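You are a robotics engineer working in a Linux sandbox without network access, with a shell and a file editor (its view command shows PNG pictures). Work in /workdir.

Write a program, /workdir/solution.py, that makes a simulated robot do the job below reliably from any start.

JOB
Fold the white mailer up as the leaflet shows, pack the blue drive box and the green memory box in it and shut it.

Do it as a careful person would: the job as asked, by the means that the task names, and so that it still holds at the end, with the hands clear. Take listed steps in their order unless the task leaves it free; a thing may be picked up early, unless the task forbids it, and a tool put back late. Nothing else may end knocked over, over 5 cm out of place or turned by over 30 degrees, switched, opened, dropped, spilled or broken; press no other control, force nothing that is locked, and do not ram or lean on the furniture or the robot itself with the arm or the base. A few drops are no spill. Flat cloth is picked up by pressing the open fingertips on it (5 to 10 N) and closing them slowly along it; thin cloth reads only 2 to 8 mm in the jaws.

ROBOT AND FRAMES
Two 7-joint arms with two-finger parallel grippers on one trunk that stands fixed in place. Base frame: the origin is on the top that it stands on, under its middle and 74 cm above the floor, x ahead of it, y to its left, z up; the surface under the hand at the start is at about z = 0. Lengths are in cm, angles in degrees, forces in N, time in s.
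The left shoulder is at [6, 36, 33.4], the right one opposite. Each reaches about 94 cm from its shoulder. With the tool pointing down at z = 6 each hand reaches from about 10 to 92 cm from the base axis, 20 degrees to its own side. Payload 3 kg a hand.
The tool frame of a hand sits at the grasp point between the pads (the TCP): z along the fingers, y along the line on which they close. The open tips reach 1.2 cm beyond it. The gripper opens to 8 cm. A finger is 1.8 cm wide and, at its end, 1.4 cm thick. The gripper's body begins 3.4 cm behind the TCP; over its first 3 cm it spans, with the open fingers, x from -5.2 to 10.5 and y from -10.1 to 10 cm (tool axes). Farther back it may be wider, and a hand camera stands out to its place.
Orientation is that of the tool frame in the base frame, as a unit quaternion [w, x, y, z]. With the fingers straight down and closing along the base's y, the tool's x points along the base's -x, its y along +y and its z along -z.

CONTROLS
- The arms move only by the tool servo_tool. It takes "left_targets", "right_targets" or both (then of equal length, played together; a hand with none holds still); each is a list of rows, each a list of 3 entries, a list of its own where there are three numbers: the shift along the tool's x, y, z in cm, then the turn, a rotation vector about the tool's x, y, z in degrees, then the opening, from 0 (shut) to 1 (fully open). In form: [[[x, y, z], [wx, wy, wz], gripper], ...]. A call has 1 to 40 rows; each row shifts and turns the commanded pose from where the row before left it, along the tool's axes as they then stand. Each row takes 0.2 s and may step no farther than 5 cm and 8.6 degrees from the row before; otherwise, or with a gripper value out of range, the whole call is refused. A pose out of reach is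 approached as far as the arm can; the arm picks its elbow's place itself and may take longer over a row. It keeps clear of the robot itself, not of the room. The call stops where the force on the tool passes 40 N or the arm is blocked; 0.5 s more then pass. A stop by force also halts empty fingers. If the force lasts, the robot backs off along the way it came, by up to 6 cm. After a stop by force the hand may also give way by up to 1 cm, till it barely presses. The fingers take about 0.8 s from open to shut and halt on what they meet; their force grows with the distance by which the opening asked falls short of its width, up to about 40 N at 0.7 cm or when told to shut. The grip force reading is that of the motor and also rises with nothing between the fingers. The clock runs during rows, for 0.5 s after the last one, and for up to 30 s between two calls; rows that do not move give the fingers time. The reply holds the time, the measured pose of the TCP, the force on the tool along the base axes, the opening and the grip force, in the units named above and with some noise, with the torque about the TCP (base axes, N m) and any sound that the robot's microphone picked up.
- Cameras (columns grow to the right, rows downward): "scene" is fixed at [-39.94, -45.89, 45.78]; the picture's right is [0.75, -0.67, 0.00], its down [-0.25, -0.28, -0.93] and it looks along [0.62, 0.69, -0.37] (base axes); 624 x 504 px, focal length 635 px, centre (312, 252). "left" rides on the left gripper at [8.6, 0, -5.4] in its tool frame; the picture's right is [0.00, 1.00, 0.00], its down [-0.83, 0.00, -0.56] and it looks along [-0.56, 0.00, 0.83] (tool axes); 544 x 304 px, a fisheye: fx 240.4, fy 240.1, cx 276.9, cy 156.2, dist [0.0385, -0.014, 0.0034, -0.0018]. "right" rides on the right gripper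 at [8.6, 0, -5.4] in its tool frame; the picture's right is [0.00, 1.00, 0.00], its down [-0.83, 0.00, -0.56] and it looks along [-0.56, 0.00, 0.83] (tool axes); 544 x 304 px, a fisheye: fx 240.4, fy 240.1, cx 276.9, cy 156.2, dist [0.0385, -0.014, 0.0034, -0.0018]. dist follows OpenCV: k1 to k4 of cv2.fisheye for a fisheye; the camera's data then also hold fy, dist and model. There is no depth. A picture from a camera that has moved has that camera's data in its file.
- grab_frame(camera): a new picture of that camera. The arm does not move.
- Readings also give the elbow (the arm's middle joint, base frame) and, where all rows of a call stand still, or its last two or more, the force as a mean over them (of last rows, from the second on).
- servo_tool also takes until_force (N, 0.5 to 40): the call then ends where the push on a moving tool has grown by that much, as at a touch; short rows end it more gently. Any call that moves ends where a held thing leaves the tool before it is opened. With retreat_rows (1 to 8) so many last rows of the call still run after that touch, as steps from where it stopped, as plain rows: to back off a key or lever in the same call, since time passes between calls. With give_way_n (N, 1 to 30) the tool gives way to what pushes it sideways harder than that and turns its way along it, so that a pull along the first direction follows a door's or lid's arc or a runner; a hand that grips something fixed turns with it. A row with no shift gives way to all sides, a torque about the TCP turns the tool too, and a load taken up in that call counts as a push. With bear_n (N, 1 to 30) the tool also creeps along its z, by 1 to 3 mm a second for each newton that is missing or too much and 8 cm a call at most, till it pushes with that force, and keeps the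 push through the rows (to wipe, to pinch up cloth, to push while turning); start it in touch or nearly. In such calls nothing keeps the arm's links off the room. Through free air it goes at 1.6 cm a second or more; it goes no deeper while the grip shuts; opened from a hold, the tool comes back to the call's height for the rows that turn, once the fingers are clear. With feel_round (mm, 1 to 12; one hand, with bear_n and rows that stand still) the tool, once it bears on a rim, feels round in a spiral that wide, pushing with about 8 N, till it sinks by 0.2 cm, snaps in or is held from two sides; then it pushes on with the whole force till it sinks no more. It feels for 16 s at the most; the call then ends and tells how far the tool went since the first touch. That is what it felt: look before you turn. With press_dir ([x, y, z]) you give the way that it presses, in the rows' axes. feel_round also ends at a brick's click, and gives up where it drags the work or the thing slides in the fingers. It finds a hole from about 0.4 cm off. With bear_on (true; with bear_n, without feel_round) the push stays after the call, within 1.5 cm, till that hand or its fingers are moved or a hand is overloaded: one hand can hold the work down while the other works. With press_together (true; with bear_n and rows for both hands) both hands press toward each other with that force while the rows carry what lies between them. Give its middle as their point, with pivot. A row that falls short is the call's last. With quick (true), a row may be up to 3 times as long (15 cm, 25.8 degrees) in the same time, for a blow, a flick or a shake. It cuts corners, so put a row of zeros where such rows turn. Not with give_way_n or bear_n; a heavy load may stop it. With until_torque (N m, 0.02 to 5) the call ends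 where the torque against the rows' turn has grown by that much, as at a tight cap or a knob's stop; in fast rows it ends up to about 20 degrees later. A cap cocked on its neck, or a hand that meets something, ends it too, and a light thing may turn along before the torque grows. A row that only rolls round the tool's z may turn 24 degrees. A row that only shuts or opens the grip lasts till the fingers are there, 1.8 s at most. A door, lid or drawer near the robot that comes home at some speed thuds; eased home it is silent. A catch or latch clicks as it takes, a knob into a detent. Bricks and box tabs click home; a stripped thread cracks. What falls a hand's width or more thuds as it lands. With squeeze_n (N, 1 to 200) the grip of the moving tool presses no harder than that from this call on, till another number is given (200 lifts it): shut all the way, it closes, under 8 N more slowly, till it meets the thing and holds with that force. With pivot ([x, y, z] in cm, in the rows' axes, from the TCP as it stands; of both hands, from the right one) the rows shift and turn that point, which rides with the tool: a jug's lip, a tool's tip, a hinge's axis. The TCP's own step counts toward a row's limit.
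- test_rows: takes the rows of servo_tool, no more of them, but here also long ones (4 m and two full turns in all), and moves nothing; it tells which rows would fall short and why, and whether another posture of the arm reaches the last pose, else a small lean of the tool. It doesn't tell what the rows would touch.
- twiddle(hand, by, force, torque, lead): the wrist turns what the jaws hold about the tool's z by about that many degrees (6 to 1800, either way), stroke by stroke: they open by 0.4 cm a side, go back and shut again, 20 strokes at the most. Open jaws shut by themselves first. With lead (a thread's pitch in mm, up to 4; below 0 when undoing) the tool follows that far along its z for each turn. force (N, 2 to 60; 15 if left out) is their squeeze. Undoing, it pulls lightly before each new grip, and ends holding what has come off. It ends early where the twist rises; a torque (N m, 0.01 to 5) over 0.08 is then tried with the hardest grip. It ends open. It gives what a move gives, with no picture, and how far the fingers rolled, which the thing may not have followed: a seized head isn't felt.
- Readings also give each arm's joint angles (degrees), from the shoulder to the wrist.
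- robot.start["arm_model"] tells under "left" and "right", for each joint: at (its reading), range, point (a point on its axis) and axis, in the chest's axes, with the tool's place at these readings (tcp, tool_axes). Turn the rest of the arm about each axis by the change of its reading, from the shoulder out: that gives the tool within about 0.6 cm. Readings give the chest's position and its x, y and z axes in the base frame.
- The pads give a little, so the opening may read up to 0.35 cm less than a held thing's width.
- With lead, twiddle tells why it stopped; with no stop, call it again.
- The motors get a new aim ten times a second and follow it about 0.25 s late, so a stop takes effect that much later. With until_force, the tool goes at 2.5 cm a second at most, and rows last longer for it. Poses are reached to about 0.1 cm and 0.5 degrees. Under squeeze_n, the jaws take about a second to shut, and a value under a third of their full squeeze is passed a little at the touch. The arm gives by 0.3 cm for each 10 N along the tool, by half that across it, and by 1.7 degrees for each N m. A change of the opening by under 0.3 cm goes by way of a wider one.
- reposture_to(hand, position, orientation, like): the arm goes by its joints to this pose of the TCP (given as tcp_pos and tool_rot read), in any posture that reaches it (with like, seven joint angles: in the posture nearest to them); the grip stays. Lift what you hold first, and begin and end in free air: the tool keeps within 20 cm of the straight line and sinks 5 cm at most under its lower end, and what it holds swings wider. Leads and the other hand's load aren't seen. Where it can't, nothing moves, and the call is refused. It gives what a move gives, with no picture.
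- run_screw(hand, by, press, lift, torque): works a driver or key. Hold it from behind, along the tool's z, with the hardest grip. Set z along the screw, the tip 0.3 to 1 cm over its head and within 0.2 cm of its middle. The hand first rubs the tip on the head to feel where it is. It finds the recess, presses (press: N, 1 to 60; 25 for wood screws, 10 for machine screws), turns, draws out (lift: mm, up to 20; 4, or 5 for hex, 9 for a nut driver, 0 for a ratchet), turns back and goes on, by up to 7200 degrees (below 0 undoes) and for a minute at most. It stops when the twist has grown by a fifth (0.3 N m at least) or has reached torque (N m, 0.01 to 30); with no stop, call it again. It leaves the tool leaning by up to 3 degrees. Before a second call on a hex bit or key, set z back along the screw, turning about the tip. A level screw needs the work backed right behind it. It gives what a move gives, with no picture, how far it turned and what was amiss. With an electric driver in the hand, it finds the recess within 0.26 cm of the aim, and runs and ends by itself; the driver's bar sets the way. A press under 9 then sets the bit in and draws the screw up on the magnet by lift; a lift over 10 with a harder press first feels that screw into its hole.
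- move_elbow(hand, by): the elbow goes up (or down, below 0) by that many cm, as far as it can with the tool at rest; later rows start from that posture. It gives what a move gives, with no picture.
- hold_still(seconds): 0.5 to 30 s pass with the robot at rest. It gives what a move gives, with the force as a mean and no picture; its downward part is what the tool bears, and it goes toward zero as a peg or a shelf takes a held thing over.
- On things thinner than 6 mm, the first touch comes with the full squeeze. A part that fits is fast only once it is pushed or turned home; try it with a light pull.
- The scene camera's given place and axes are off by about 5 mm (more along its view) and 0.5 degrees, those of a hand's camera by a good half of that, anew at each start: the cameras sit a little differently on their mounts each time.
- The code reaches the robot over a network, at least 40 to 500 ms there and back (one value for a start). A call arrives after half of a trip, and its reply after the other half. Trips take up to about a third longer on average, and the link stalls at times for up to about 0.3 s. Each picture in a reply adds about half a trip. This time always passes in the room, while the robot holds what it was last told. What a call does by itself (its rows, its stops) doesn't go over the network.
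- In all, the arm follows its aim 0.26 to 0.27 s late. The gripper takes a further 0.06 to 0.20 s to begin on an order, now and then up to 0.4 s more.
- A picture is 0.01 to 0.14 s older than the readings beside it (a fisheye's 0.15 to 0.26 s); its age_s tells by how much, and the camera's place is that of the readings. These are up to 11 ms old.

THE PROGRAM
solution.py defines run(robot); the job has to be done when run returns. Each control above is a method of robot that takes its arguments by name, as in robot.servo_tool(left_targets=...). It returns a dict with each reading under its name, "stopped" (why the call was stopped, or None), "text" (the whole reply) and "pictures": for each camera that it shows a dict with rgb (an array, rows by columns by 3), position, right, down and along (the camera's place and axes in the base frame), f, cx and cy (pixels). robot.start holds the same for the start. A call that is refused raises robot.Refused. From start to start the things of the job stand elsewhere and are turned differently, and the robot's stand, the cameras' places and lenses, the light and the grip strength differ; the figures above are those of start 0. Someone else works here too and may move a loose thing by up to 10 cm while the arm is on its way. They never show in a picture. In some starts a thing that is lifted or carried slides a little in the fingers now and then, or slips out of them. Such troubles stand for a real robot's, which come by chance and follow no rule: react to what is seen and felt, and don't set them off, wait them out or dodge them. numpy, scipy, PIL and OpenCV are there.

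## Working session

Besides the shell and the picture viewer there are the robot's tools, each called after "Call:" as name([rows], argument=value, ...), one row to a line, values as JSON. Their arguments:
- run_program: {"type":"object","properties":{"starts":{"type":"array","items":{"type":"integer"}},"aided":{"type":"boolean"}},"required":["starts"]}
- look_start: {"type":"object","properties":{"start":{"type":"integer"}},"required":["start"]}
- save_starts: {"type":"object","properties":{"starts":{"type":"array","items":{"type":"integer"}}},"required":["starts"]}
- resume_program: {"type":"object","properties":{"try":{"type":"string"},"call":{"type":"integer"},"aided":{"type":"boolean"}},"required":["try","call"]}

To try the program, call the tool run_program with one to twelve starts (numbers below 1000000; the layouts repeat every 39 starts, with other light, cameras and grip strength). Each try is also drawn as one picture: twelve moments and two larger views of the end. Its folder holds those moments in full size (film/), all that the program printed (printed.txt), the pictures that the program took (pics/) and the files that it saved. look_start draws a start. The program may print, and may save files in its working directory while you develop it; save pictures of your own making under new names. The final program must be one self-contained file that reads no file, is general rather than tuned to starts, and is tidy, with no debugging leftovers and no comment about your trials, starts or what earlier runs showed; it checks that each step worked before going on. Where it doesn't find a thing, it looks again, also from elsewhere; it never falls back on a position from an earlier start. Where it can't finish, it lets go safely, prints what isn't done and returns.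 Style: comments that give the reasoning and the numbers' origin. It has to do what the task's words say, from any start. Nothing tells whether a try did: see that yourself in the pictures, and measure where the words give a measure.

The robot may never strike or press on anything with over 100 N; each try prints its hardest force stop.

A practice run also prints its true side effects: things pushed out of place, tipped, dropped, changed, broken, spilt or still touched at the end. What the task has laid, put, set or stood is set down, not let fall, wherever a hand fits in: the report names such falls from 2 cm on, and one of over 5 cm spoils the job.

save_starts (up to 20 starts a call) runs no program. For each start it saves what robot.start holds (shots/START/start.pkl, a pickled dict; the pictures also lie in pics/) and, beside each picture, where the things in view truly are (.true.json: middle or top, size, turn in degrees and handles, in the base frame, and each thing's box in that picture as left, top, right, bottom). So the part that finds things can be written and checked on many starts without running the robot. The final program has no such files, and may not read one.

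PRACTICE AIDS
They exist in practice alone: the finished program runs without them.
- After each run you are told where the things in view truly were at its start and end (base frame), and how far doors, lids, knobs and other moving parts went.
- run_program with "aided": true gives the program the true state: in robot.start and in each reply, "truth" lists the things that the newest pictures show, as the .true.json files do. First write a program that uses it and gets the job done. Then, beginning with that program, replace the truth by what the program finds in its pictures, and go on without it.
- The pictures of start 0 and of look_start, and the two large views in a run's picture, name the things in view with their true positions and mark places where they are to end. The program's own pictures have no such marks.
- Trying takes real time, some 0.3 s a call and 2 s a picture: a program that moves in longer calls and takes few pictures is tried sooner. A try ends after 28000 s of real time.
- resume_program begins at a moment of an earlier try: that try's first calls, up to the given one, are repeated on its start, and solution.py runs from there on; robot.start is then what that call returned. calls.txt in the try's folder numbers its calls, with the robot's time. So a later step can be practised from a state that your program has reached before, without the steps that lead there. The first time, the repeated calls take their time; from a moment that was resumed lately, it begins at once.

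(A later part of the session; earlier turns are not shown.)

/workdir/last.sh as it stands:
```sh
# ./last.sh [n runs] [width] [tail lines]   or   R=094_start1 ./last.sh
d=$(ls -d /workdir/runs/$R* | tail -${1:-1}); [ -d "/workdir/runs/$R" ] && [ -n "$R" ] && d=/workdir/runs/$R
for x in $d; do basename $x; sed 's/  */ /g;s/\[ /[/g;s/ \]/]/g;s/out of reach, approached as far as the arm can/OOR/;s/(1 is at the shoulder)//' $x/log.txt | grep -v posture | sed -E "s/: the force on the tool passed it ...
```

```bash
cd /workdir && wc -l src/*.py && ls && R=114_start1018 ./last.sh 1 150 | tail -120
```

```text
   110 src/a_head.py
    87 src/b_arm.py
    90 src/c_card.py
   184 src/d_plan.py
   149 src/e_rig.py
   333 src/f_see.py
   289 src/g_strokes.py
   242 src/h_bench.py
   305 src/i_move.py
   269 src/j_job.py
    14 src/k_run.py
  2072 total
__pycache__
arms.py
brief.sh
build.sh
cam.py
dev.py
devrt.py
dry.sh
ed.py
final.py
full_dev.py
good1.py
last.sh
lay.py
mk.sh
model.py
mont.py
pics
plan.py
pv.py
runs
s2.py
search.py
shots
solution.py
src
start0
t.py
t2.py
t3.py
t4.py
t5.py
view.py
vt.py
114_start1018
18 found [8. -16. -90.] [23. 15. -122.] [25. -38. -69.]
18 <transfer blue L1.4 tilt15 [23. 15. -122.] [36. 21. 90.]
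28 <transfer green R2.6 tilt42 [25. -38. -69.] [41. -36. -135.]
48 t127 L1.4 R2.6 L2.0 see [7.8 -1. -91.1] | 
63 t177 R1.1 see [7.7 -1. -90.9] rbe82 | 
81 t230 L1.9 see [7.8 -1. -91.1] lbe84 | 
87 t246 L2.6 see [12.8 -4.1 -134.4] | 
94 t272 L2.1 see [12.8 -4.2 -134.] B44 | 
101 t294 L2.8 see [20.7 -5.8 131.7] | 
114 t341 R2.0 see [20.6 -5.9 131.9] lfe84 | true [-0. -0.3 0.1] 
122 t361 L2.3 see [21.9 -5.9 129.9] | 
139 t412 L2.3 see [21.9 -5.8 129.8] rfe83 | 
148 t444 L2.8 see [21.6 -5.9 129.7] F45 | true [-0. -0.3 0.3] 
155 t464 L2.8 see [27.2 -10. 100.4] | 
171 t514 L2.3 see [27.1 -10. 100.7] ro26 | rt5
 180>> stopped in row 4 (right hand) at 40 N
 191>> stopped in row 3 (left hand) at 40 N
214 t617 L2.2 l22:0.30 l24:0.30 l24:0.33 l22:0.40 l24:0.32 see [27.1 -10. 100.3] F50 B47 ro52 rt48 ri52 | true [0. -0.3 0.7] ri61 lbe80
! again 214 rolling a side over
 222>> stopped in row 20 (left hand) at 43 N
! 222 rolling a side over: stopped in row 20 (left hand) at 43 N (the readin
232 t668 L2.3 see [27.7 -11.6 107.2] B50 | true [0. -0.3 -0.2] ri66 lbe66 lfe74 rt42
! again 232 rolling a side over
 242>> stopped in row 19 (right hand) at 43 N
! 242 rolling a side over: stopped in row 19 (right hand) at 43 N (the readi
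252 t722 L1.5 r12:0.35 see [27.4 -11.5 107.9] | true [-0. -0.4 0.1] ri66 lbe66 lfe66 rt42
! again 252 rolling a side over
 261>> stopped in row 18 (right hand) at 47 N
! 261 rolling a side over: stopped in row 18 (right hand) at 47 N (the readi
270 t771 L1.1 r12:0.38 see [26.3 -11.3 109.8] | true [-0. -0.3 0.2] ri66 lbe66 lfe67 rt43
! again 270 rolling a side over
 276>> stopped in row 7 (left hand) at 51 N
! 276 moving the mailer: stopped in row 7 (left hand) at 51 N
280 t798 L2.9 see [26.9 -13.1 109.7] ro45 | true [-0.1 -0.3 0.3] rbe65 lbe66 lfe67 ro40 rt52
 283>> stopped in row 6 (left hand) at 40 N
 285>> stopped in row 3 (left hand) at 40 N
 287>> stopped in row 2 (left hand) at 45 N
! 287 moving the mailer: stopped in row 2 (left hand) at 45 N
291 t818 L2.9 see [27. -13.2 109.4] | true [0. -0.3 0.6] rbe71 ri64 lbe66 lfe67 rt42
291 <transfer green R2.1 tilt0 [40. -36. -135.] [45. -36. -135.]
 306>> stopped in row 6 (left hand) at 44 N
! 306 moving the mailer: stopped in row 6 (left hand) at 44 N
310 t864 R2.7 L2.9 see [27.1 -13.6 109.3] ro44 | true [-0. -0.3 0.7] rbe65 ri64 lbe66 lfe67 ro40 rt44
 313>> stopped in row 6 (left hand) at 60 N
! 313 moving the mailer: stopped in row 6 (left hand) at 60 N
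317 t879 L2.9 see [27.1 -13.6 109.2] | true [0.1 -0.3 -0.2] rbe67 ri66 lbe66 lfe67 rt41
 320>> stopped in row 6 (left hand) at 56 N
! 320 moving the mailer: stopped in row 6 (left hand) at 56 N
324 t894 L2.9 see [27.1 -13.6 109.2] | true [0. -0.3 -0.2] rbe68 ri66 lbe66 lfe67 rt41
 327>> stopped in row 6 (left hand) at 45 N
! 327 moving the mailer: stopped in row 6 (left hand) at 45 N
331 t909 L2.9 see [27.1 -13.6 109.2] | true [0. -0.3 -0.2] rbe69 ri66 lbe66 lfe67 rt41
 334>> stopped in row 6 (left hand) at 51 N
! 334 moving the mailer: stopped in row 6 (left hand) at 51 N
338 t925 L2.9 see [27.1 -13.7 109.1] | true [0.1 -0.3 -0.1] rbe69 ri66 lbe66 lfe67 rt42
 341>> stopped in row 6 (left hand) at 51 N
! 341 moving the mailer: stopped in row 6 (left hand) at 51 N
345 t941 L2.9 see [27.2 -13.6 109.1] | true [0. -0.3 -0.1] rbe69 ri66 lbe66 lfe67 rt42
 348>> stopped in row 6 (left hand) at 46 N
! 348 moving the mailer: stopped in row 6 (left hand) at 46 N
352 t957 L2.9 see [27.1 -13.7 109.1] | true [-0. -0.3 -0.1] rbe69 ri66 lbe66 lfe67 rt42
 355>> stopped in row 6 (left hand) at 46 N
! 355 moving the mailer: stopped in row 6 (left hand) at 46 N
359 t972 L2.9 see [27.2 -13.7 109.1] | true [-0. -0.3 -0.1] rbe69 ri66 lbe66 lfe67 rt42
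CRASH Unfinished('moving the mailer') [('st', 71), ('step', 113), ('make_room', 103), ('attempt', 72), ('attempt', 52)]
```

```bash
cd /workdir && cat src/g_strokes.py
```

```text
# ---------------------------------------------------------------- strokes
# All are given in the mailer's frame.  A crease that is held at an angle for some seconds
# springs back to about 0.65 of it less 8 degrees, so flaps are bent well past their place.

TIP = 1.22              # from the TCP to the end of the fingers
PALM = 3.45             # from the TCP back to the hand's body
FINGER = (0.89, 1.34)   # half the width of a fingertip, and its thickness
DWELL = 20              # rows, 4 s


def attitude(side, swivel=0, lean=0, pitch=0):
    """Fingers down.  With no swivel the camera faces that side and the jaws close along y; with
    -90 it faces the front.  Lean tips the wrist to that side, pitch to the front."""
    return rx(pitch) @ ry(side * lean) @ rz(90 + side * (90 + swivel)) @ ry(180)


def tips(point, lead, rotation, opening, *manner, **named):
    """The waypoint with the fingertips at the point: their middle along the axes where lead is 0,
    and their outermost corner along those where it is 1 or -1."""
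    extent = np.abs(rotation[:3, :2]) @ (FINGER[0], FINGER[1] + opening / 2)
    pose = shift(*(point - extent * lead)) @ rotation @ shift(0, 0, -TIP)
    return Way(pose, opening, *manner, **named)


def carried(way, motion, stride=1.5):
    return way._replace(pose=motion @ way.pose, stride=stride, force=0, grips=False)


def gripping(stroke):
    return stroke + [stroke[-1]._replace(grips=True)]


def bear_down(point, rotation, opening=0.4, force=21):
    """Press on the card.  The rotation has to be askew, for tips that lie flat catch and jerk."""
    def at(height, *manner):
        return tips(point + vec(0, 0, height), (0, 0, -1), rotation, opening, *manner)

    return [at(4), at(0.6, 1), at(-force / 33, 0.15, force)]


def drag(point, rotation, move):
    """Shift the flat blank with a corner of a fingertip; it follows by about 85 per cent."""
    stroke = bear_down(point, rotation, force=10)
    motion = shift(*move / 0.85)
    return stroke + [carried(stroke[-1], motion, 0.6), carried(stroke[0], motion)]


def shove(points, rotation):
    """Push the flat blank by an edge, with a corner of the fingertips gliding on the table."""
    stroke = bear_down(points[0], rotation, force=5)
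    glide = [carried(stroke[-1], shift(*point - points[0]), 0.4) for point in points[1:]]
    return stroke + glide + [carried(glide[-1], shift(0, 0, 4))]


def pry(side, crease, length, y, rotation, angle):
    """Raise a flap that lies flat: no finger gets under it, so it is pushed on its cut edge and
    taken up by friction, on an arc a little tighter than its own."""
    def at(out, height, *manner):
        return tips((side * (crease + out), y, height), (-side, 0, -1), rotation, 0, *manner)

    stroke = [at(length + 0.8, 4), at(length + 0.6, 0.5, 1), at(length + 0.6, -0.18, 0.1, 6),
              at(length - 0.33, -0.18, 0.1, 15)]
    for a in np.linspace(0, angle, 7)[1:]:
        radius = length - 0.35 + a / 300
        stroke.append(at(radius * cos(a), radius * sin(a) - 0.25 * cos(a), 0.6))
    return stroke


def fold_ear(side, end, angle, pitch):
    """Bend an ear of the flat back (end 1) or front wall (-1) to 140, so that it stays at 82."""
    def at(out, height, lean=0):
        rotation = attitude(side, 0, lean, pitch)
        return tips((side * (8.5 + out), 7.7 * end, height), (-side, 0, -1), rotation, 0, 0.8)

    if angle < 16:
        stroke = pry(side, 8.5, 4.85, 7.7 * end, attitude(side, 0, -5, pitch), 58)
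        stroke += [at(3.4, 4.5, -5), at(5, 3.1, -5)]
    else:
        stroke = [at(5.5, 6, -5)]
    # Now that the edge is off the table, the tip gets under it.
    stroke += [at(out, height, -2) for out, height in (
        (5.3, 1.5), (5.2, 0.4), (4.6, 0.4), (4, 1.3), (3.3, 2.1), (2, 2.9))]
    stroke += [at(3.8 * cos(a), 3.8 * sin(a)) for a in (90, 110, 130, 140)]
    return stroke + stroke[-1:] * DWELL + [at(-2, 4), at(1, 6)]


def ear_grip(side, end, angle, pitch, opening, rise=0, stride=0.8, swivel=-90):
    """The jaws across an ear that stands on its wall, with the wall at this angle."""
    along, off = 2.3, 3.9  # the ear's outer corner, which stays highest as the wall rises
    y = end * (5.4 + along * cos(angle) - off * sin(angle))
    z = CARD / 2 + along * sin(angle) + off * cos(angle) + rise
    x = side * (8.9 if opening > 3 else 8.5)  # a free ear leans outward
    return Way(shift(x, y, z) @ attitude(side, swivel, 0, pitch) @ shift(0, 0, -0.3), opening, stride)


def take_ear(side, end, angle, pitch, swivel=-90):
    return gripping([ear_grip(side, end, angle, pitch, opening, rise, 1, swivel)
                     for opening, rise in ((4.8, 4), (4.8, 0), (2.4, 0), (0, 0), (0, 0))])


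def fold_wall(side, end, angle, first, last):
    """Bend a wall to 93 by its ear, so that it stays at about 45.  The hand turns with it from
    the first to the last pitch; for the rest the ear swivels between the pads."""
    stroke = take_ear(side, end, angle, first)
    turned = min(angle + abs(last - first), 80)
    stroke += [ear_grip(side, end, angle + (turned - angle) * t, first + (last - first) * t, 0, -0.2 * t)
               for t in (0.2, 0.4, 0.6, 0.8, 1)]
    stroke += [ear_grip(side, end, a, last, 0, -0.35, 0.3) for a in ((turned + 93) / 2, 93)]
    stroke += stroke[-1:] * DWELL
    # A wall that is let snap back loses some of its fold.
    stroke += [ear_grip(side, end, 92 - a, last - end * a, 0) for a in (10, 20, 30, 42)]
    return stroke + [ear_grip(side, end, 50, last - end * 42, 4, rise, 1.5) for rise in (0, 0, 0, 5)]


def take_front(x, rotation, angle):
    """The jaws across the upright front wall, 2 cm deep."""
    wall = shift(x, -5.4, 0) @ rx(90 - angle)
    return gripping([carried(tips((0, 0, z), (0, 0, 0), rotation, opening), wall)
                     for z, opening in ((8.5, 3.2), (4.1, 3.2), (4.1, 0), (4.1, 0))])


def take_side(side, pitch):
    """The jaws across a locked side, not so hard that they draw its tabs."""
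    return [tips((8.5 * side, -1, z), (0, 0, 0), attitude(side, -90, 0, pitch), opening, 1.5, squeeze=14)
            for z, opening in [(8.5, 3.4), (3.8, 3.4)] + [(3.8, 0)] * 6]


def hold_front(side, angle):
    """Hold the mailer down by this end of its front wall, leaning out of the other hand's way."""
    hold = take_front(6.2 * side, attitude(side, 0, 17), angle)
    return hold + [carried(hold[-1], shift(0, 0, -0.3), 0.1)._replace(force=10)]


def carry(grip, motions):
    """Take the mailer along by a grip, and let go of it."""
    return (grip + [carried(grip[-1], motion) for motion in motions]
            + [carried(grip[k], motions[-1]) for k in (1, 1, 1, 0)])


def hold_walls(side, back, front):
    """With the hand lying level, set one finger on each ear of this side and close the jaws:
    friction draws both walls upright, and the mailer is held down."""
    def finger(angle):
        """Where a finger's lower inner edge is.  It rests on the ear's corner, and from 58 degrees
        on with its outer edge on the bevel next to that."""
        along, off, inset = (3.95, 4.85, 0.25) if angle < 58.5 else (4.52, 3.92, FINGER[1])
        return 5.4 + along * cos(angle) - off * sin(angle) - inset, along * sin(angle) + off * cos(angle)

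    def at(back, front, rise, front_lift, *manner):
        (y, z), (front_y, front_z) = finger(back), finger(front)
        opening = min(y + front_y, 8)
        pose = shift(7.9 * side, y, z + rise) @ attitude(side, 180, 78, atan2(z - front_z - front_lift, 8.5))
        return Way(pose @ shift(FINGER[0], -np.sign(pose[1, 1]) * opening / 2, -TIP), opening, *manner)

    # The ears' corners lie farther apart than the jaws open, so the back one is drawn in first.
    drawn = next(a for a in np.arange(back, 180, 0.5) if finger(a)[0] + finger(front)[0] <= 8)
    stroke = [at(back, front, 2.7, 1.2), at(back, front, 0.5, 1.2, 0.6), at(back, front, -0.3, 1.2, 0.15, 12)]
    stroke += [at(a, front, -0.3, 1.2, 0.15) for a in np.linspace(back, drawn, 4)[1:]]
    stroke += [at(drawn, front, -0.3, 0, 0.15), at(drawn, front, -0.5, 0, 0.15, 20)]
    stroke += [at(*angles, -0.5, 0, 0.15) for angles in np.linspace((drawn, front), (90, 90), 17)[1:]]
    return stroke + [at(90, 90, -0.55, 0, 0.15, 20)]


def lift_side(side):
    """Raise a side's whole strip, straight; pushed lower down, it would bend at the wrong crease."""
    stroke = pry(side, 8.83, 12.1, -0.3, attitude(side, -90, -10, 3), 64)
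    return stroke + stroke[-1:] * DWELL + [carried(stroke[-1], shift(x * side, 0, z))
                                           for x, z in ((3, -0.7), (6, -3), (8, 0))]


def roll_side(side, outer, top):
    """Stand a lifted side up, roll it over the ears and press its tabs into their slots.  `outer`
    and `top` are the angles that its first two creases have."""
    def at(x, z, opening, lean, *manner, **named):
        rotation = attitude(side, -90, lean)
        return tips((side * x, -0.3, z), (-side, 0, -1), rotation, opening, *manner, **named)

    if top < 35:
        stroke = [at(22.5, 8, 0, -12), at(21.5, 2.6, 0, -12)]
        stroke += [at(9 + 12 * cos(a), 12 * sin(a) - 1.2, 0, max(0.3 * (a - 100), -12), 1)
                   for a in (19, 30, 40, 50, 60, 70, 80, 90)]
        # Over the ears' edges, 6 cm up; the jaws open so that the other finger comes down outside.
        stroke += [at(8.83 + 4.8 * cos(a), 6.15 + 4.8 * sin(a), (a - 90) / 17.6, 0, 0.7)
                   for a in (105, 120, 135, 150, 165, 178)]
        stroke += [at(3.9, 5, 5, 0, 0.5)]
    else:  # it has sprung back; the inner finger stays high till the outer one has stood it up
        crease, outer = shift(8.83 * side, 0, CARD / 2), max(outer, 45)
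        stroke = [carried(at(3.9, z, opening, lean), crease @ ry(side * (90 - a)) @ inverse(crease), 0.7)
                  for z, opening, lean, a in [(11, 5, 0, outer),
                                              *np.linspace((5, 5, 0, outer), (4.8, 4.2, 22, 90), 5)]]
        stroke += [at(3.7, 5, 4.2, 0, 0.5)]
    stroke += [at(3.7, 4, 4.2, 0, 0.5), at(3.7, 2.3, 4.2, 0, 0.5)]
    # A hard pinch, rising, scrapes the tabs over the bottom.  A light one then keeps them over
    # their slots while the palm presses them in, and with none they go fully home.
    lock = [at(5.1, 2.3, 2.5, 0)] * 3 + [at(6.8, 2.3, 0, 0)] + [at(7.16, 2.4, 0, 0, 0.2)] * 6
    lock = [way._replace(squeeze=200) for way in lock]
    lock += [at(6.56, 2.3, 1.2, 0)] * 2 + [at(7.16, 2.3, 0, 0, squeeze=10)] * 7
    lock += [at(7.16, 1.4, 0, 0, 0.15, 22, squeeze=10)]
    lock += [at(6.56, 1.4, 1.2, 0)] * 3 + [at(6.56, 1.3, 1.2, 0, 0.15, 24)]
    stroke += lock + [way._replace(spare=True) for way in lock] * 3
    return stroke + [at(5.66, z, 3, 0, 1.5) for z in (2.3, 2.3, 2.3, 8.5)]


def hold_side(side):
    """Hold the mailer down by the top of a locked side; a level hand is out of the lid's way."""
    return bear_down(vec(8.28 * side, 0, 6.2), attitude(side, 180, 82), 7.2, 19)


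def fold_wing(side, lean):
    """Bend a wing of the upright lid to 150, so that it stays square.  One finger of the open hand
    pushes it: it begins low and far out and rubs toward the crease, else the lid would bend
    instead.  Half way the hand swivels, so that its body passes in front of the tuck flap."""
    def at(x, y, swivel=0, pitch=15, z=10.5, stride=0.6):
        pose = shift(side * x, y, z) @ attitude(side, swivel - 90, lean, pitch)
        return Way(pose @ shift(0, np.sign(side * pose[0, 1]) * (4 + FINGER[1] / 2), -TIP), 8, stride)

    stroke = [at(15.2, 8.6, 0, -4, 11.8), at(12.7, 8.7, 0, -4, stride=1), at(12.7, 7.2, 0, -4),
              at(12.3, 5.3, 15, -2), at(11.7, 4.1, 38, 4), at(10.9, 3.5, 45, 9), at(9.5, 3, 45),
              at(8.4, 2.9, 32), at(7.4, 3, 14), at(6.2, 3.3), at(5, 4.35)]
    stroke += stroke[-1:] * DWELL
    return stroke + [at(6.1, 3.1), at(7.8, 2), at(10, 2), at(12, 0.7, z=13.8, stride=2)]


def fold_tuck(side, lean, lid):
    """Pinch the tuck flap from above and turn it about its crease; `lid` is the lid's pose."""
    def at(angle, off, opening, stride=1):
        crease = lid @ shift(2 * side, 21.75, CARD / 2) @ rx(angle - 90)
        return carried(tips((0, 0, off), (0, 0, 0), attitude(side, 0, lean), opening), crease, stride)

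    stroke = gripping([at(0, 8, 5), at(0, 2.4, 5), at(0, 2.4, 0), at(0, 2.4, 0)])
    stroke += [at(angle, 2.4, 0) for angle in range(10, 51, 10)]
    stroke += stroke[-1:] * DWELL + [at(angle, 2.4, 0) for angle in (38, 26)]
    return stroke + [at(26, 2.4, 5)] * 3 + [at(26, 8, 5)]


def square_tuck(side, lean, tuck):
    """Bend the tuck flap to 100 by the palm on its edge; `tuck` is its pose."""
    def palm(y, z, stride):
        pose = shift(2 * side, y + 1, z + 0.27 + 1.7 * sin(lean)) @ attitude(side, 0, lean, 15)
        return Way(pose @ shift(0, 0, PALM), 8, stride)

    _, y, z = apply(tuck, (0, 26.95, CARD / 2))
    stroke = [palm(y, z + 7, 2), palm(y, z + 0.5, 1), palm(y, z - 0.5, 0.2), palm(1.4, 15.9, 0.3)]
    return stroke + stroke[-1:] * DWELL + [palm(1.6, 19, 0.4)]


def shut_lid(side, lean):
    """One finger bears on the lid and the other draws the tuck flap in, like thumb and forefinger.
    The flap keeps some of its spring, so that its rub on the front wall holds the lid down."""
    def at(slope, along, opening, stride=0.5):
        """The back finger's edge on the lid, this far from its crease."""
        point = 2 * side, 5.8 - along * cos(slope), 6.15 + along * sin(slope)
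        way = tips(point, (0, 0, -1), attitude(side, 0, lean, 1), opening)
        return carried(way, shift(0, -opening / 2, -0.13), stride)

    stroke = [at(100, 14, 8, 1)] + [at(slope, 9, 8, 1) for slope in range(100, 39, -10)] + [at(32, 9.2, 8)]
    stroke += [at(32, 9.2, 6.1)] * 2 + [at(33, 4.8, 6.1, 0.4), at(28, 4.5, 6.1, 0.2), at(18, 4.5, 6.1, 0.2)]
    stroke += [at(12, 7, 6.1, 0.4), at(3, 8.5, 6.1, 0.4), at(-0.5, 8.5, 6.1, 0.2)]
    return stroke + stroke[-1:] * DWELL + [at(10, 8.5, 6.1, 0.2), at(45, 12, 6.1, 1)]


def pick(along, rotation):
    """Take a box across its width; in the box's own frame."""
    return [tips((along, 0, z), (0, 0, -1), rotation, opening, stride) for z, opening, stride in (
        (8, 8, 2.5), (2.5, 8, 2.5), (0.5, 8, 0.5), (0.5, 0, 1), (0.5, 0, 1), (4, 0, 1))]


def put(grip, width, height, away=(0, 0, 1)):
    """Set down a box held by this grip, coming from `away`; in the frame where it is to lie."""
    def at(distance, opening, stride):
        return Way(shift(*vec(*away) * distance) @ grip, opening, stride)

    return [at(height, 0, 1), at(1.2, 0, 1), at(0.1, 0, 0.3),
            *[at(0.1, width + 0.7, 1)] * 4, at(8, width + 0.7, 1.5)]


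def pack(colour):
    """Ways to put a box into the mailer.  The hand's body is twice as wide as the mailer is deep,
    so only the short green box can be laid on the bottom, from front to back.  The blue one
    goes across it, with the hand pitched to pass between the lid and the front wall."""
    if colour == "green":
        grips = [tips((0, 0.3, z), (0, 0, 0), attitude(1, -90, 0, pitch), 0)
                 for pitch, z in ((8, 1.95), (16, 2.3))]
    else:
        grips = [tips((0, 0.5, 4.15), (0, 0, 0), attitude(side, swivel, 0, 26), 0)
                 for swivel in (-24, 156) for side in (1, -1)]
    return [put(grip.pose, BOX_SIZE[colour][1], 8, (0, -0.2, 1)) for grip in grips]
```

```bash
cd /workdir && cat src/j_job.py src/h_bench.py
```

```text
# ---------------------------------------------------------------- the job

class Task(NamedTuple):
    """One way of making a fold."""
    side: int  # of the mailer, from which the working hand comes; 0 for either
    stroke: list
    hold: list = None


def spots(xs, ys, yaws):
    return [vec(*spot) for spot in product(xs, ys, yaws)]


# Both arms have to reach the mailer, and raised card has to clear the post, the arms' feet and
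# the leaflet.  That leaves these spots (x, y, yaw), among which each step picks with the model.
LID_AWAY = spots((8, 6), (0,), (-90,))
LID_ASIDE = spots((13, 11), (-7, -4), (-135,))
LID_NEAR = (spots((32, 30, 27), (-3, -10), (110, 100)) + spots((25,), (-10,), (110,))
            + spots((22, 21, 19), (-8, -6), (120, 130)))
FLAT_NEAR = LID_NEAR + spots((25, 22), (0, -4), (90, 105))
WALLS_UP = spots((21, 24, 27), (5, 8), (108, 95))
AHEAD = spots((21, 26), (0,), (65, 90, 115))
FOR_WING = {side: spots((21, 24), (-15 * side,), (90 - 30 * side, 90 - 15 * side))
            + spots((28,), (-10 * side,), (90 - 30 * side,)) for side in (1, -1)}
FOR_LID = [vec(x, y * side, 90 + yaw * side) for side in (1, -1) for x, y, yaw in (
    (24, -10, 15), (24, -5, 15), (20, -10, 30), (20, -5, 30), (20, 0, 20), (24, 0, 0))]


class Job(Mover):
    """The steps."""

    def __init__(self, rig):
        super().__init__(rig)
        self.zone = np.zeros(GRID.shape[:2], bool)  # the cells that the mailer needs

    def attempt(self, what, step, is_done, look, tries=5):
        """Repeat a step till it is done.  After a mishap the hands let go and look again."""
        upset = False
        for tries_left in range(tries, -1, -1):
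            try:
                if upset:
                    self.back_off()
                    look()
                upset = False
                if is_done():
                    return
                if tries_left:
                    step()
            except Mishap as mishap:
                print("%s: %s" % (what, mishap))
                upset = True
        raise Unfinished(what)

    def clear_zone(self, zone):
        for colour in sorted(self.boxes, key=lambda colour: self.boxes[colour].frame[0, 3]):
            self.attempt("setting the %s box aside" % colour,
                         lambda: self.set_aside(colour, zone | self.zone),
                         lambda: not np.any(zone & footprint(self.boxes[colour].points(), 0)),
                         lambda: self.search_box(colour), tries=8)

    def carry_out_clear(self, plan, frames):
        """Carry out a plan that takes the mailer through these frames, with no box in its way."""
        points = [self.mailer.at(frame).points() for frame in frames]
        for way in (plan.stroke or []) + (plan.hold or []):
            balls = hand_balls((plan.frame @ way.pose)[None], way.opening)[0]
            points.append(balls[balls[:, 2] - balls[:, 3] < 2, :3])
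        self.clear_zone(footprint(np.concatenate(points), 2))
        self.carry_out(plan)

    def plan_fold(self, frame, tasks, folds):
        """The best plan for the tasks with the mailer in this frame; `folds` are the angles that
        its creases go through."""
        states = [self.mailer.at(frame).folded(angles) for angles in ({}, *folds)]
        round_mailer = min(map(self.room_for, states)) + 0.5
        plans = []
        for task, hand in product(tasks, HANDS):
            pressed = [way.pose[:3, 3] for way in task.stroke + (task.hold or []) if way.force]
            room = min(round_mailer, self.table_round(frame, [(0, 0, 0)] + pressed))
            if room > 0.2 and SIDE[hand] * task.side * frame[1, 0] >= 0:
                plan = self.plan(frame, hand, task.stroke, task.hold, states)
                plans.append(plan._replace(rating=min(plan.rating, room)))
        return best_of(plans)

    def make_room(self, rate, choice_of_spots):
        """Bring the mailer to where the arms have room; rate(frame) tells how much they have."""
        def distance(spot):
            return norm(way_to(self.mailer.frame, spot) / (1, 1, 4))

        def move():
            plan, frames = self.plan_move(spot)
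            self.carry_out_clear(plan, frames)
            self.mailer = self.mailer.at(frames[-1])
            self.look()

        def is_there():
            return distance(spot) < 0.6 or rate(self.mailer.frame) > min(rating - 0.6, 1.5)

        if rate(self.mailer.frame) < 1.5:
            rating, spot = best_of((rate(on_table(*spot)), spot)
                                   for spot in sorted(choice_of_spots, key=distance))[:2]
            if rating < 0:
                raise Mishap("there is no room for it anywhere")
            self.attempt("moving the mailer", move, is_there, self.look, tries=10)

    def fold(self, what, tasks, folds, choice_of_spots, is_done, failures=()):
        """Repeat a fold till is_done(angles) holds for the angles that are seen.  tasks(angles)
        gives ways to make it, and the last of `folds` is what should stay of it.  Else it is left
        as one of `failures`, or at any angle if none are given."""
        def plan_at(frame):
            return self.plan_fold(frame, tasks(self.mailer.angles), folds)

        def step():
            self.make_room(lambda frame: plan_at(frame).rating, choice_of_spots)
            self.carry_out_clear(plan_at(self.mailer.frame), [self.mailer.frame])
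            self.mailer = self.mailer.folded(folds[-1])
            look()

        def look():
            self.look([folds[-1], *failures] if failures else [{}], () if failures else folds[-1])

        self.attempt(what, step, lambda: is_done(self.mailer.angles), look)

    def ear(self, wall, side, pitches, choice_of_spots):
        name, end = (wall + " ear", side), 1 if wall == "back" else -1

        def tasks(angles):
            point = vec(-6 * side, 7.7 * end, CARD)
            return [Task(side, fold_ear(side, end, angles[name], pitch),
                         bear_down(point, attitude(-side, 0, 6, pitch))) for pitch in pitches]

        self.fold("folding a %s ear" % wall, tasks, [{name: 82}], choice_of_spots,
                  lambda angles: angles[name] > 70)

    def wall(self, name, side, pitches, choice_of_spots):
        def tasks(angles):
            return [Task(0, fold_wall(side, 1 if name == "back" else -1, angles[name], *pitches))]

        self.fold("folding the %s wall" % name, tasks, [{name: a} for a in (6, 20, 93, 45)],
                  choice_of_spots, lambda angles: angles[name] > 36)

    def side(self, side):
        outer, top, inner = strip = [(name, side) for name in ("outer", "top", "inner")]
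        walls = {"back": 83.8, "front": 83.8}  # they spring out till their ears jam in the side
        choice_of_spots = LID_NEAR if side == 1 else WALLS_UP
        clicks = self.rig.clicks

        def lifts(angles):
            hold = bear_down(vec(-16.5, 0, CARD), attitude(-1, 0, 8, 8))
            return [Task(side, lift_side(side), hold if side == 1 else hold_front(1, angles["front"]))]

        def rolls(angles):
            hold = hold_walls(-1, angles["back"], angles["front"])
            return [Task(side, roll_side(side, angles[outer], angles[top]),
                         hold if side == 1 else hold_front(1, angles["front"]))]

        self.fold("lifting a side", lifts, [{outer: 64}, {outer: 27}], choice_of_spots,
                  lambda angles: angles[outer] > 11)
        lifted = self.mailer.angles
        sprung_back = lifted | dict(zip(strip, (52, 48, 52)))
        self.fold("rolling a side over", rolls, [walls, dict.fromkeys(strip, 90) | walls], choice_of_spots,
                  lambda angles: angles[outer] > 75 and self.rig.clicks >= clicks + 2, [lifted, sprung_back])

    def fold_up(self):
        lid_away = self.mailer.frame[0, 1] > 0
        way = [LID_AWAY[0], LID_ASIDE[0]] if lid_away else [LID_NEAR[0]]
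        frames = frames_along(self.mailer.frame, way + [(22, -8, 120), (26, -10, 105), WALLS_UP[0]])
        self.zone = footprint(np.concatenate([self.mailer.at(frame).points() for frame in frames]), 2)
        # A box near a shoulder takes a tilted hand, for which there is room while the card is flat.
        self.clear_zone(self.zone | footprint(FIXED_BALLS[len(POST_BALLS):], 20))
        for side in (1, -1):
            self.ear("back", side, *(((-18, -10), LID_AWAY) if lid_away else ((14,), FLAT_NEAR)))
        # The hand that bends the back wall sweeps over the right front ear, so that ear waits.
        if lid_away:  # only with its lid raised is the blank short enough to be turned round
            self.wall("back", -1, (-45, 12), LID_ASIDE)
            self.ear("front", -1, (-3, -12), LID_NEAR)
        else:  # while the lid can slide under the post, the front ear is sure to be over the table
            self.ear("front", -1, (-3, -12), FLAT_NEAR)
            self.wall("back", 1, (-25, 35), LID_NEAR)
        self.ear("front", 1, (-3, -12), LID_NEAR)
        self.wall("front", 1, (45, -12), LID_NEAR)
        for side in (1, -1):
            self.side(side)

    def pack(self, colour):
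        def plans(frame):
            mailer = self.mailer.at(frame)
            for taking in self.pick_plans(self.boxes[colour].frame, self.bystanders(colour, mailer), (0,)):
                for stroke in pack(colour):
                    putting = self.plan(frame, taking.hand, stroke, None, [mailer])
                    if putting.rating > 1 and self.room_for(mailer) > 1:
                        yield from islice(self.transfer_plans(colour, taking, putting, mailer), 14)

        def rate(frame):
            return best_of(plans(frame), 1.5).rating

        def step():
            if self.is_on_edge(colour):
                return self.draw_out(colour)
            mailer, plan = self.mailer, best_of(plans(self.mailer.frame), 1.5)
            if plan.rating > 0.8:
                self.transfer(colour, plan)
                return look()
            if any(rate(on_table(*spot)) > 1.5 for spot in AHEAD):
                self.make_room(rate, AHEAD)
            if self.mailer is mailer:  # no other spot for it helps, so the box has to move
                points = mailer.points(), self.boxes[colour].points()
                self.set_aside(colour, footprint(points[0], 6) | footprint(points[1], 2))

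        def look():
            box = self.boxes.pop(colour)
            try:
                if any(lies_inside(view, self.mailer, colour) for view in self.look()):
                    box = None
            finally:
                if box:
                    self.boxes[colour] = box
            if box:
                self.search_box(colour)

        self.attempt("packing the %s box" % colour, step, lambda: colour not in self.boxes, look, tries=10)

    def wing(self, side):
        def tasks(angles):
            hold = take_front(-3.4 * side, attitude(-side, 0, 3), angles["front"])
            return [Task(side, fold_wing(side, lean), hold) for lean in (17, 12)]

        name = "wing", side
        self.fold("folding a wing", tasks, [{name: 90}], FOR_WING[side], lambda angles: angles[name] > 80)

    def tuck(self):
        def tasks(angles):
            lid = self.mailer.at(np.eye(4)).poses["lid"]
            return [Task(side, fold_tuck(side, lean, lid), hold_side(-side))
                    for lean in (3, 12) for side in (1, -1)]

        self.fold("folding the tuck flap", tasks, [{"tuck": 25}], FOR_LID,
                  lambda angles: angles["tuck"] > 15)

    def shut(self):
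        def tasks(angles):
            tuck = self.mailer.at(np.eye(4)).poses["tuck"]
            is_open = angles["lid"] < 20 and angles["tuck"] < 50
            return [Task(side, square_tuck(side, lean, tuck) * int(is_open) + shut_lid(side, lean),
                         hold_side(-side)) for lean in (3, 12) for side in (1, -1)]

        self.fold("shutting the lid", tasks, [{"lid": 50}, {"lid": 96, "tuck": 84}], FOR_LID,
                  lambda angles: angles["lid"] > 88 and angles["tuck"] > 60)

    def find_things(self):
        for hand in HANDS:
            self.rig.nudge(hand, (0, 0, 10), 4)
        self.attempt("finding the things", self.get_acquainted, lambda: self.free is not None, lambda: None)

    def pack_both(self):
        for colour in ("green", "blue"):
            self.pack(colour)

    def close_up(self):
        for side in (-1, 1):
            self.wing(side)
        self.tuck()
        self.shut()

    def stand_back(self):
        self.back_off()
        for hand in HANDS:
            self.retire(hand)


# ---------------------------------------------------------------- working at the table

def camera_over(x, y, z, yaw):
    """The tool's pose with its camera here, looking straight down."""
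    return shift(x, y, z) @ rz(yaw + 90) @ rx(180) @ inverse(CAMERA_MOUNT)


def poses_of(frame, stroke):
    return [frame @ way.pose for way in stroke]


class Plan(NamedTuple):
    rating: float  # the least room that the arms have on their way
    frame: np.ndarray = None
    hand: str = None
    stroke: list = None
    hold: list = None
    starts: dict = None  # for each hand, one or more postures to begin in


def best_of(plans, enough=2):
    """The first plan that has room enough, or else the best."""
    best = Plan(-np.inf)
    for plan in plans:
        best = max(best, plan, key=lambda p: p[0])
        if best[0] > enough:
            break
    return best


class Bench:
    """What is known of the table and the things on it, and moves that keep clear of them."""

    def __init__(self, rig):
        self.rig, self.cameras = rig, {hand: Camera() for hand in HANDS}
        self.mailer, self.boxes = None, {}
        self.table = self.free = None            # cells of GRID
        self.fixed = cKDTree(GRID.reshape(-1, 3) + (0, 0, 20))  # till it has looked, it stays high
        self.shunned = {hand: [] for hand in HANDS}  # postures to which no way was found
        self.rest, self.surveys = {}, 0
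        for hand in HANDS:
            choices = postures(hand, camera_over(27, 44 * SIDE[hand], 46, 0))
            self.rest[hand] = choices[np.abs(choices[:, [2, 4]]).sum(1).argmin()]

    # ------------------------------------------------------------ planning

    def room(self, other_arm, bodies=None):
        bodies = bodies or [body for body in (self.mailer, *self.boxes.values()) if body]
        points = np.concatenate([np.zeros((1, 3))] + [body.points() for body in bodies])
        return Room(self.fixed, points, other_arm)

    def tracks(self, hand, poses, bodies=None):
        """Rated ways along the poses while the other arm rests."""
        resting = whole_arm(OTHER[hand], self.rest[OTHER[hand]], 8)
        return rated_tracks(hand, self.room(resting, bodies), poses, self.shunned[hand])

    def plan(self, frame, hand, stroke, hold=None, bodies=None):
        """The best postures for a stroke, during which the other hand may keep up a hold."""
        works, ratings = self.tracks(hand, poses_of(frame, stroke), bodies)
        best = Plan(-np.inf, frame, hand, stroke, hold)
        if len(works) and not hold:
            good = ratings >= min(ratings[0] - 0.3, 1.6)
            return best._replace(rating=ratings[0], starts={hand: works[good, 0]})
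        if len(works):
            holder = OTHER[hand]
            holds, hold_ratings = self.tracks(holder, poses_of(frame, hold), bodies)
            for track, rating in zip(works, ratings):
                if rating <= best.rating or not len(holds):
                    break
                swept = whole_arm(hand, track[::2]).reshape(-1, 4)
                apart = np.minimum(gap(whole_arm(holder, holds[:, -1]), swept),
                                   gap(whole_arm(holder, holds[:, 0]), whole_arm(hand, track[0])))
                both = np.minimum(np.minimum(apart, rating), hold_ratings)
                if both.max() > best.rating:
                    starts = {hand: track[0], holder: holds[both.argmax(), 0]}
                    best = best._replace(rating=both.max(), starts=starts)
        return best

    # ------------------------------------------------------------ moving

    def is_resting(self, hand):
        return np.abs(self.rig.joints(hand) - self.rest[hand]).max() < 10

    def route(self, hand, joints):
        """A way to the nearest of these postures, or else to the first."""
        room, now = self.room(self.rig.balls(OTHER[hand])), self.rig.joints(hand)
        joints = np.atleast_2d(joints)
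        routes = [Route(hand, room, now, joints[k], self.rig.width(hand))
                  for k in dict.fromkeys((norm(joints - now).argmin(), 0))
                  if gap(whole_arm(hand, joints[k]), room.other_arm)[0] > -0.5]
        ways = (route.search(*effort) for effort in ((2.5, 100), (1.5, 250), (0.6, 400)) for route in routes)
        return next(filter(None, ways), None)

    def try_travel(self, hand, joints):
        """The robot refuses a leg now and then; another route is then drawn."""
        for _ in range(4):
            corners = self.route(hand, joints)
            if not corners or all(self.rig.reposture(hand, corner) for corner in corners):
                return bool(corners)
        return False

    def travel(self, hand, joints):
        other = OTHER[hand]
        if not (self.try_travel(hand, joints)
                or self.try_travel(other, self.rest[other]) and self.try_travel(hand, joints)):
            self.shunned[hand].append(np.atleast_2d(joints)[0])
            raise Mishap("the %s arm found no free way" % hand)

    def retire(self, hand):
        if not self.is_resting(hand):
            self.travel(hand, self.rest[hand])

    def take_places(self, plan):
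        if plan.rating < -0.5:
            raise Mishap("the arms have no room for the stroke")
        if not plan.hold:
            self.retire(OTHER[plan.hand])
        for hand in sorted(plan.starts, key=self.is_resting):
            self.travel(hand, plan.starts[hand])

    def carry_out(self, plan):
        holder, frame = OTHER[plan.hand], plan.frame
        self.take_places(plan)
        if plan.hold:
            self.rig.perform(holder, frame, plan.hold)
        self.rig.perform(plan.hand, frame, plan.stroke)
        if plan.hold:
            self.let_go(holder, plan.hold)
            self.rig.play(holder, [Way(frame @ plan.hold[0].pose, self.rig.aim[holder].opening)])
            self.retire(holder)

    def let_go(self, hand, hold):
        """End a hold gently: a grip opens before it rises, and a press rises before it opens."""
        if hold[-1].opening == 0:
            self.rig.play(hand, [self.rig.aim[hand]._replace(opening=hold[0].opening)] * 3)
        self.rig.nudge(hand, (0, 0, 0.8), 0.3)

    def back_off(self):
        """Let go of whatever is held, and rise clear of it."""
        for hand in HANDS:
            if self.rig.pose(hand)[2, 3] < 22:
                opening = min(self.rig.width(hand) + 1.5, 8)
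                self.rig.play(hand, [Way(self.rig.pose(hand), opening)] * 2)
                self.rig.nudge(hand, -5 * self.rig.pose(hand)[:3, 2] + (0, 0, 2))

    # ------------------------------------------------------------ looking

    def snap(self, hand):
        balls = np.concatenate([self.rig.balls(hand), self.rig.balls(OTHER[hand]), FIXED_BALLS])
        view = View(self.rig.picture(hand), self.cameras[hand], balls * (1, 1, 1, 1.15))
        if self.free is not None:  # an outline tells nothing unless the table is behind it
            view.clear &= sample(np.float32(self.free), (view.ground - GRID[0, 0])[..., 1::-1]) > 0.9
            view.classify()
        return view

    def view(self, hand, poses):
        """Take a picture from whichever of these poses is the easiest to get to."""
        choices = []
        for pose in poses:
            tracks, ratings = self.tracks(hand, [pose])
            way = np.abs(tracks[:, 0] - self.rig.joints(hand)).max(1)
            choices += zip(ratings - way / 200, tracks[:, 0])
        self.retire(OTHER[hand])
        self.travel(hand, max(choices, key=lambda choice: choice[0])[1])
        return self.snap(hand)

    def view_over(self, x, y, aside=0):
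        """Look down on a point from 37 cm.  Glossy print glares when seen from straight above, so
        the camera may stand aside, with the point in the half of the picture free of fingers."""
        hand = min(HANDS, key=lambda h: 36 * self.is_resting(h) - SIDE[h] * y)
        return self.view(hand, [camera_over(max(x + aside * cos(yaw), 17), y + aside * sin(yaw), 37, yaw)
                                for yaw in range(-90, 91, 45)])

    def survey(self):
        """Look over the whole table with both hands, each time from other places."""
        views = []
        dx, dy, dz = ((0, 0, 0), (6, 8, 4), (10, -6, 8))[self.surveys % 3]
        self.surveys += 1
        for hand in HANDS:
            self.retire(hand)
        for hand in HANDS:
            self.retire(OTHER[hand])
            views.append(self.snap(hand))
            for x, y, yaw in ((16, 16, 0), (20, 0, -90)):
                pose = camera_over(x + dx, (y + dy) * SIDE[hand], 36 + dz, yaw * SIDE[hand])
                views.append(self.view(hand, [pose]))
        return views

    def get_acquainted(self):
        views = self.survey()
        for camera in self.cameras.values():
            learn_table(camera, views)
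        for view in views:
            view.classify()
        mailer, seen = calibrate(find_blank(views), views, self.cameras.values())
        self.table, bare = find_table(views)
        within_reach = self.table & (np.abs(GRID[..., 0] - 20) < 27)
        boxes = {colour: find_box(colour, views, mailer, [], within_reach) for colour in BOXES}
        if seen < 0.7 or None in boxes.values():
            raise Mishap("the mailer and the two boxes were not all seen")
        self.mailer, self.boxes = mailer, boxes
        known = footprint(np.concatenate([body.points() for body in (mailer, *boxes.values())]), 2)
        others = self.table & plan_view(views, lambda view: view.thing)[1] & ~bare & ~known
        others &= ~footprint(FIXED_BALLS, 11)
        others = cv2.morphologyEx(others.astype(np.uint8), cv2.MORPH_OPEN, disc(2)) > 0
        self.free = self.table & ~others
        self.fixed = cKDTree(obstacle_points(others))

    def spot_box(self, colour, views, radius, glimpse=False):
        """Look for a box near where it was.  A glimpse counts only if it shows the whole box,
        lying flat."""
        old = self.boxes[colour]
        others = [box for box in self.boxes.values() if box is not old]
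        near = norm(GRID - old.frame[:3, 3]) < radius
        box = find_box(colour, views, self.mailer, others, self.free & near)
        if not box and views[0].shows(old.frame[:3, 3], 4):  # glare hides its print, but not its outline
            box, seen = refine(lambda values: old.moved(*values), (1, 1, 6), views)
            box = box if seen > 0.8 else None
        if not box or glimpse and not (box.panels is BOXES[colour] and views[0].shows(box.frame[:3, 3], 7)):
            return False
        self.boxes[colour] = box
        return True

    def look(self, states=({},), unsure=()):
        """See where the mailer is, and which of these folded states it is in."""
        x, y, _ = apply(self.mailer.frame, (0, 1, 0))
        views, guesses = [], [self.mailer.folded(angles) for angles in states]
        for dx, dy in ((0, 0), (6, 10), (6, -10)):
            views.append(self.view_over(x + dx, y + dy))
            if dy > 0:  # the first look has failed, so somebody may have moved it
                steps = list(product(range(-12, 13, 4), range(-12, 13, 4), range(-40, 41, 20)))
                guesses = [max((guess.moved(*step) for step in steps),
                               key=lambda body: agreement(views, body)) for guess in guesses]
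            mailer, seen = fit_mailer(guesses, views, unsure if dy >= 0 else list(BLANK)[1:])
            if seen > 0.7:
                self.mailer = mailer
                for colour in self.boxes:
                    self.spot_box(colour, views, 13, glimpse=True)
                return views
        raise Mishap("the mailer does not look as it should")
```

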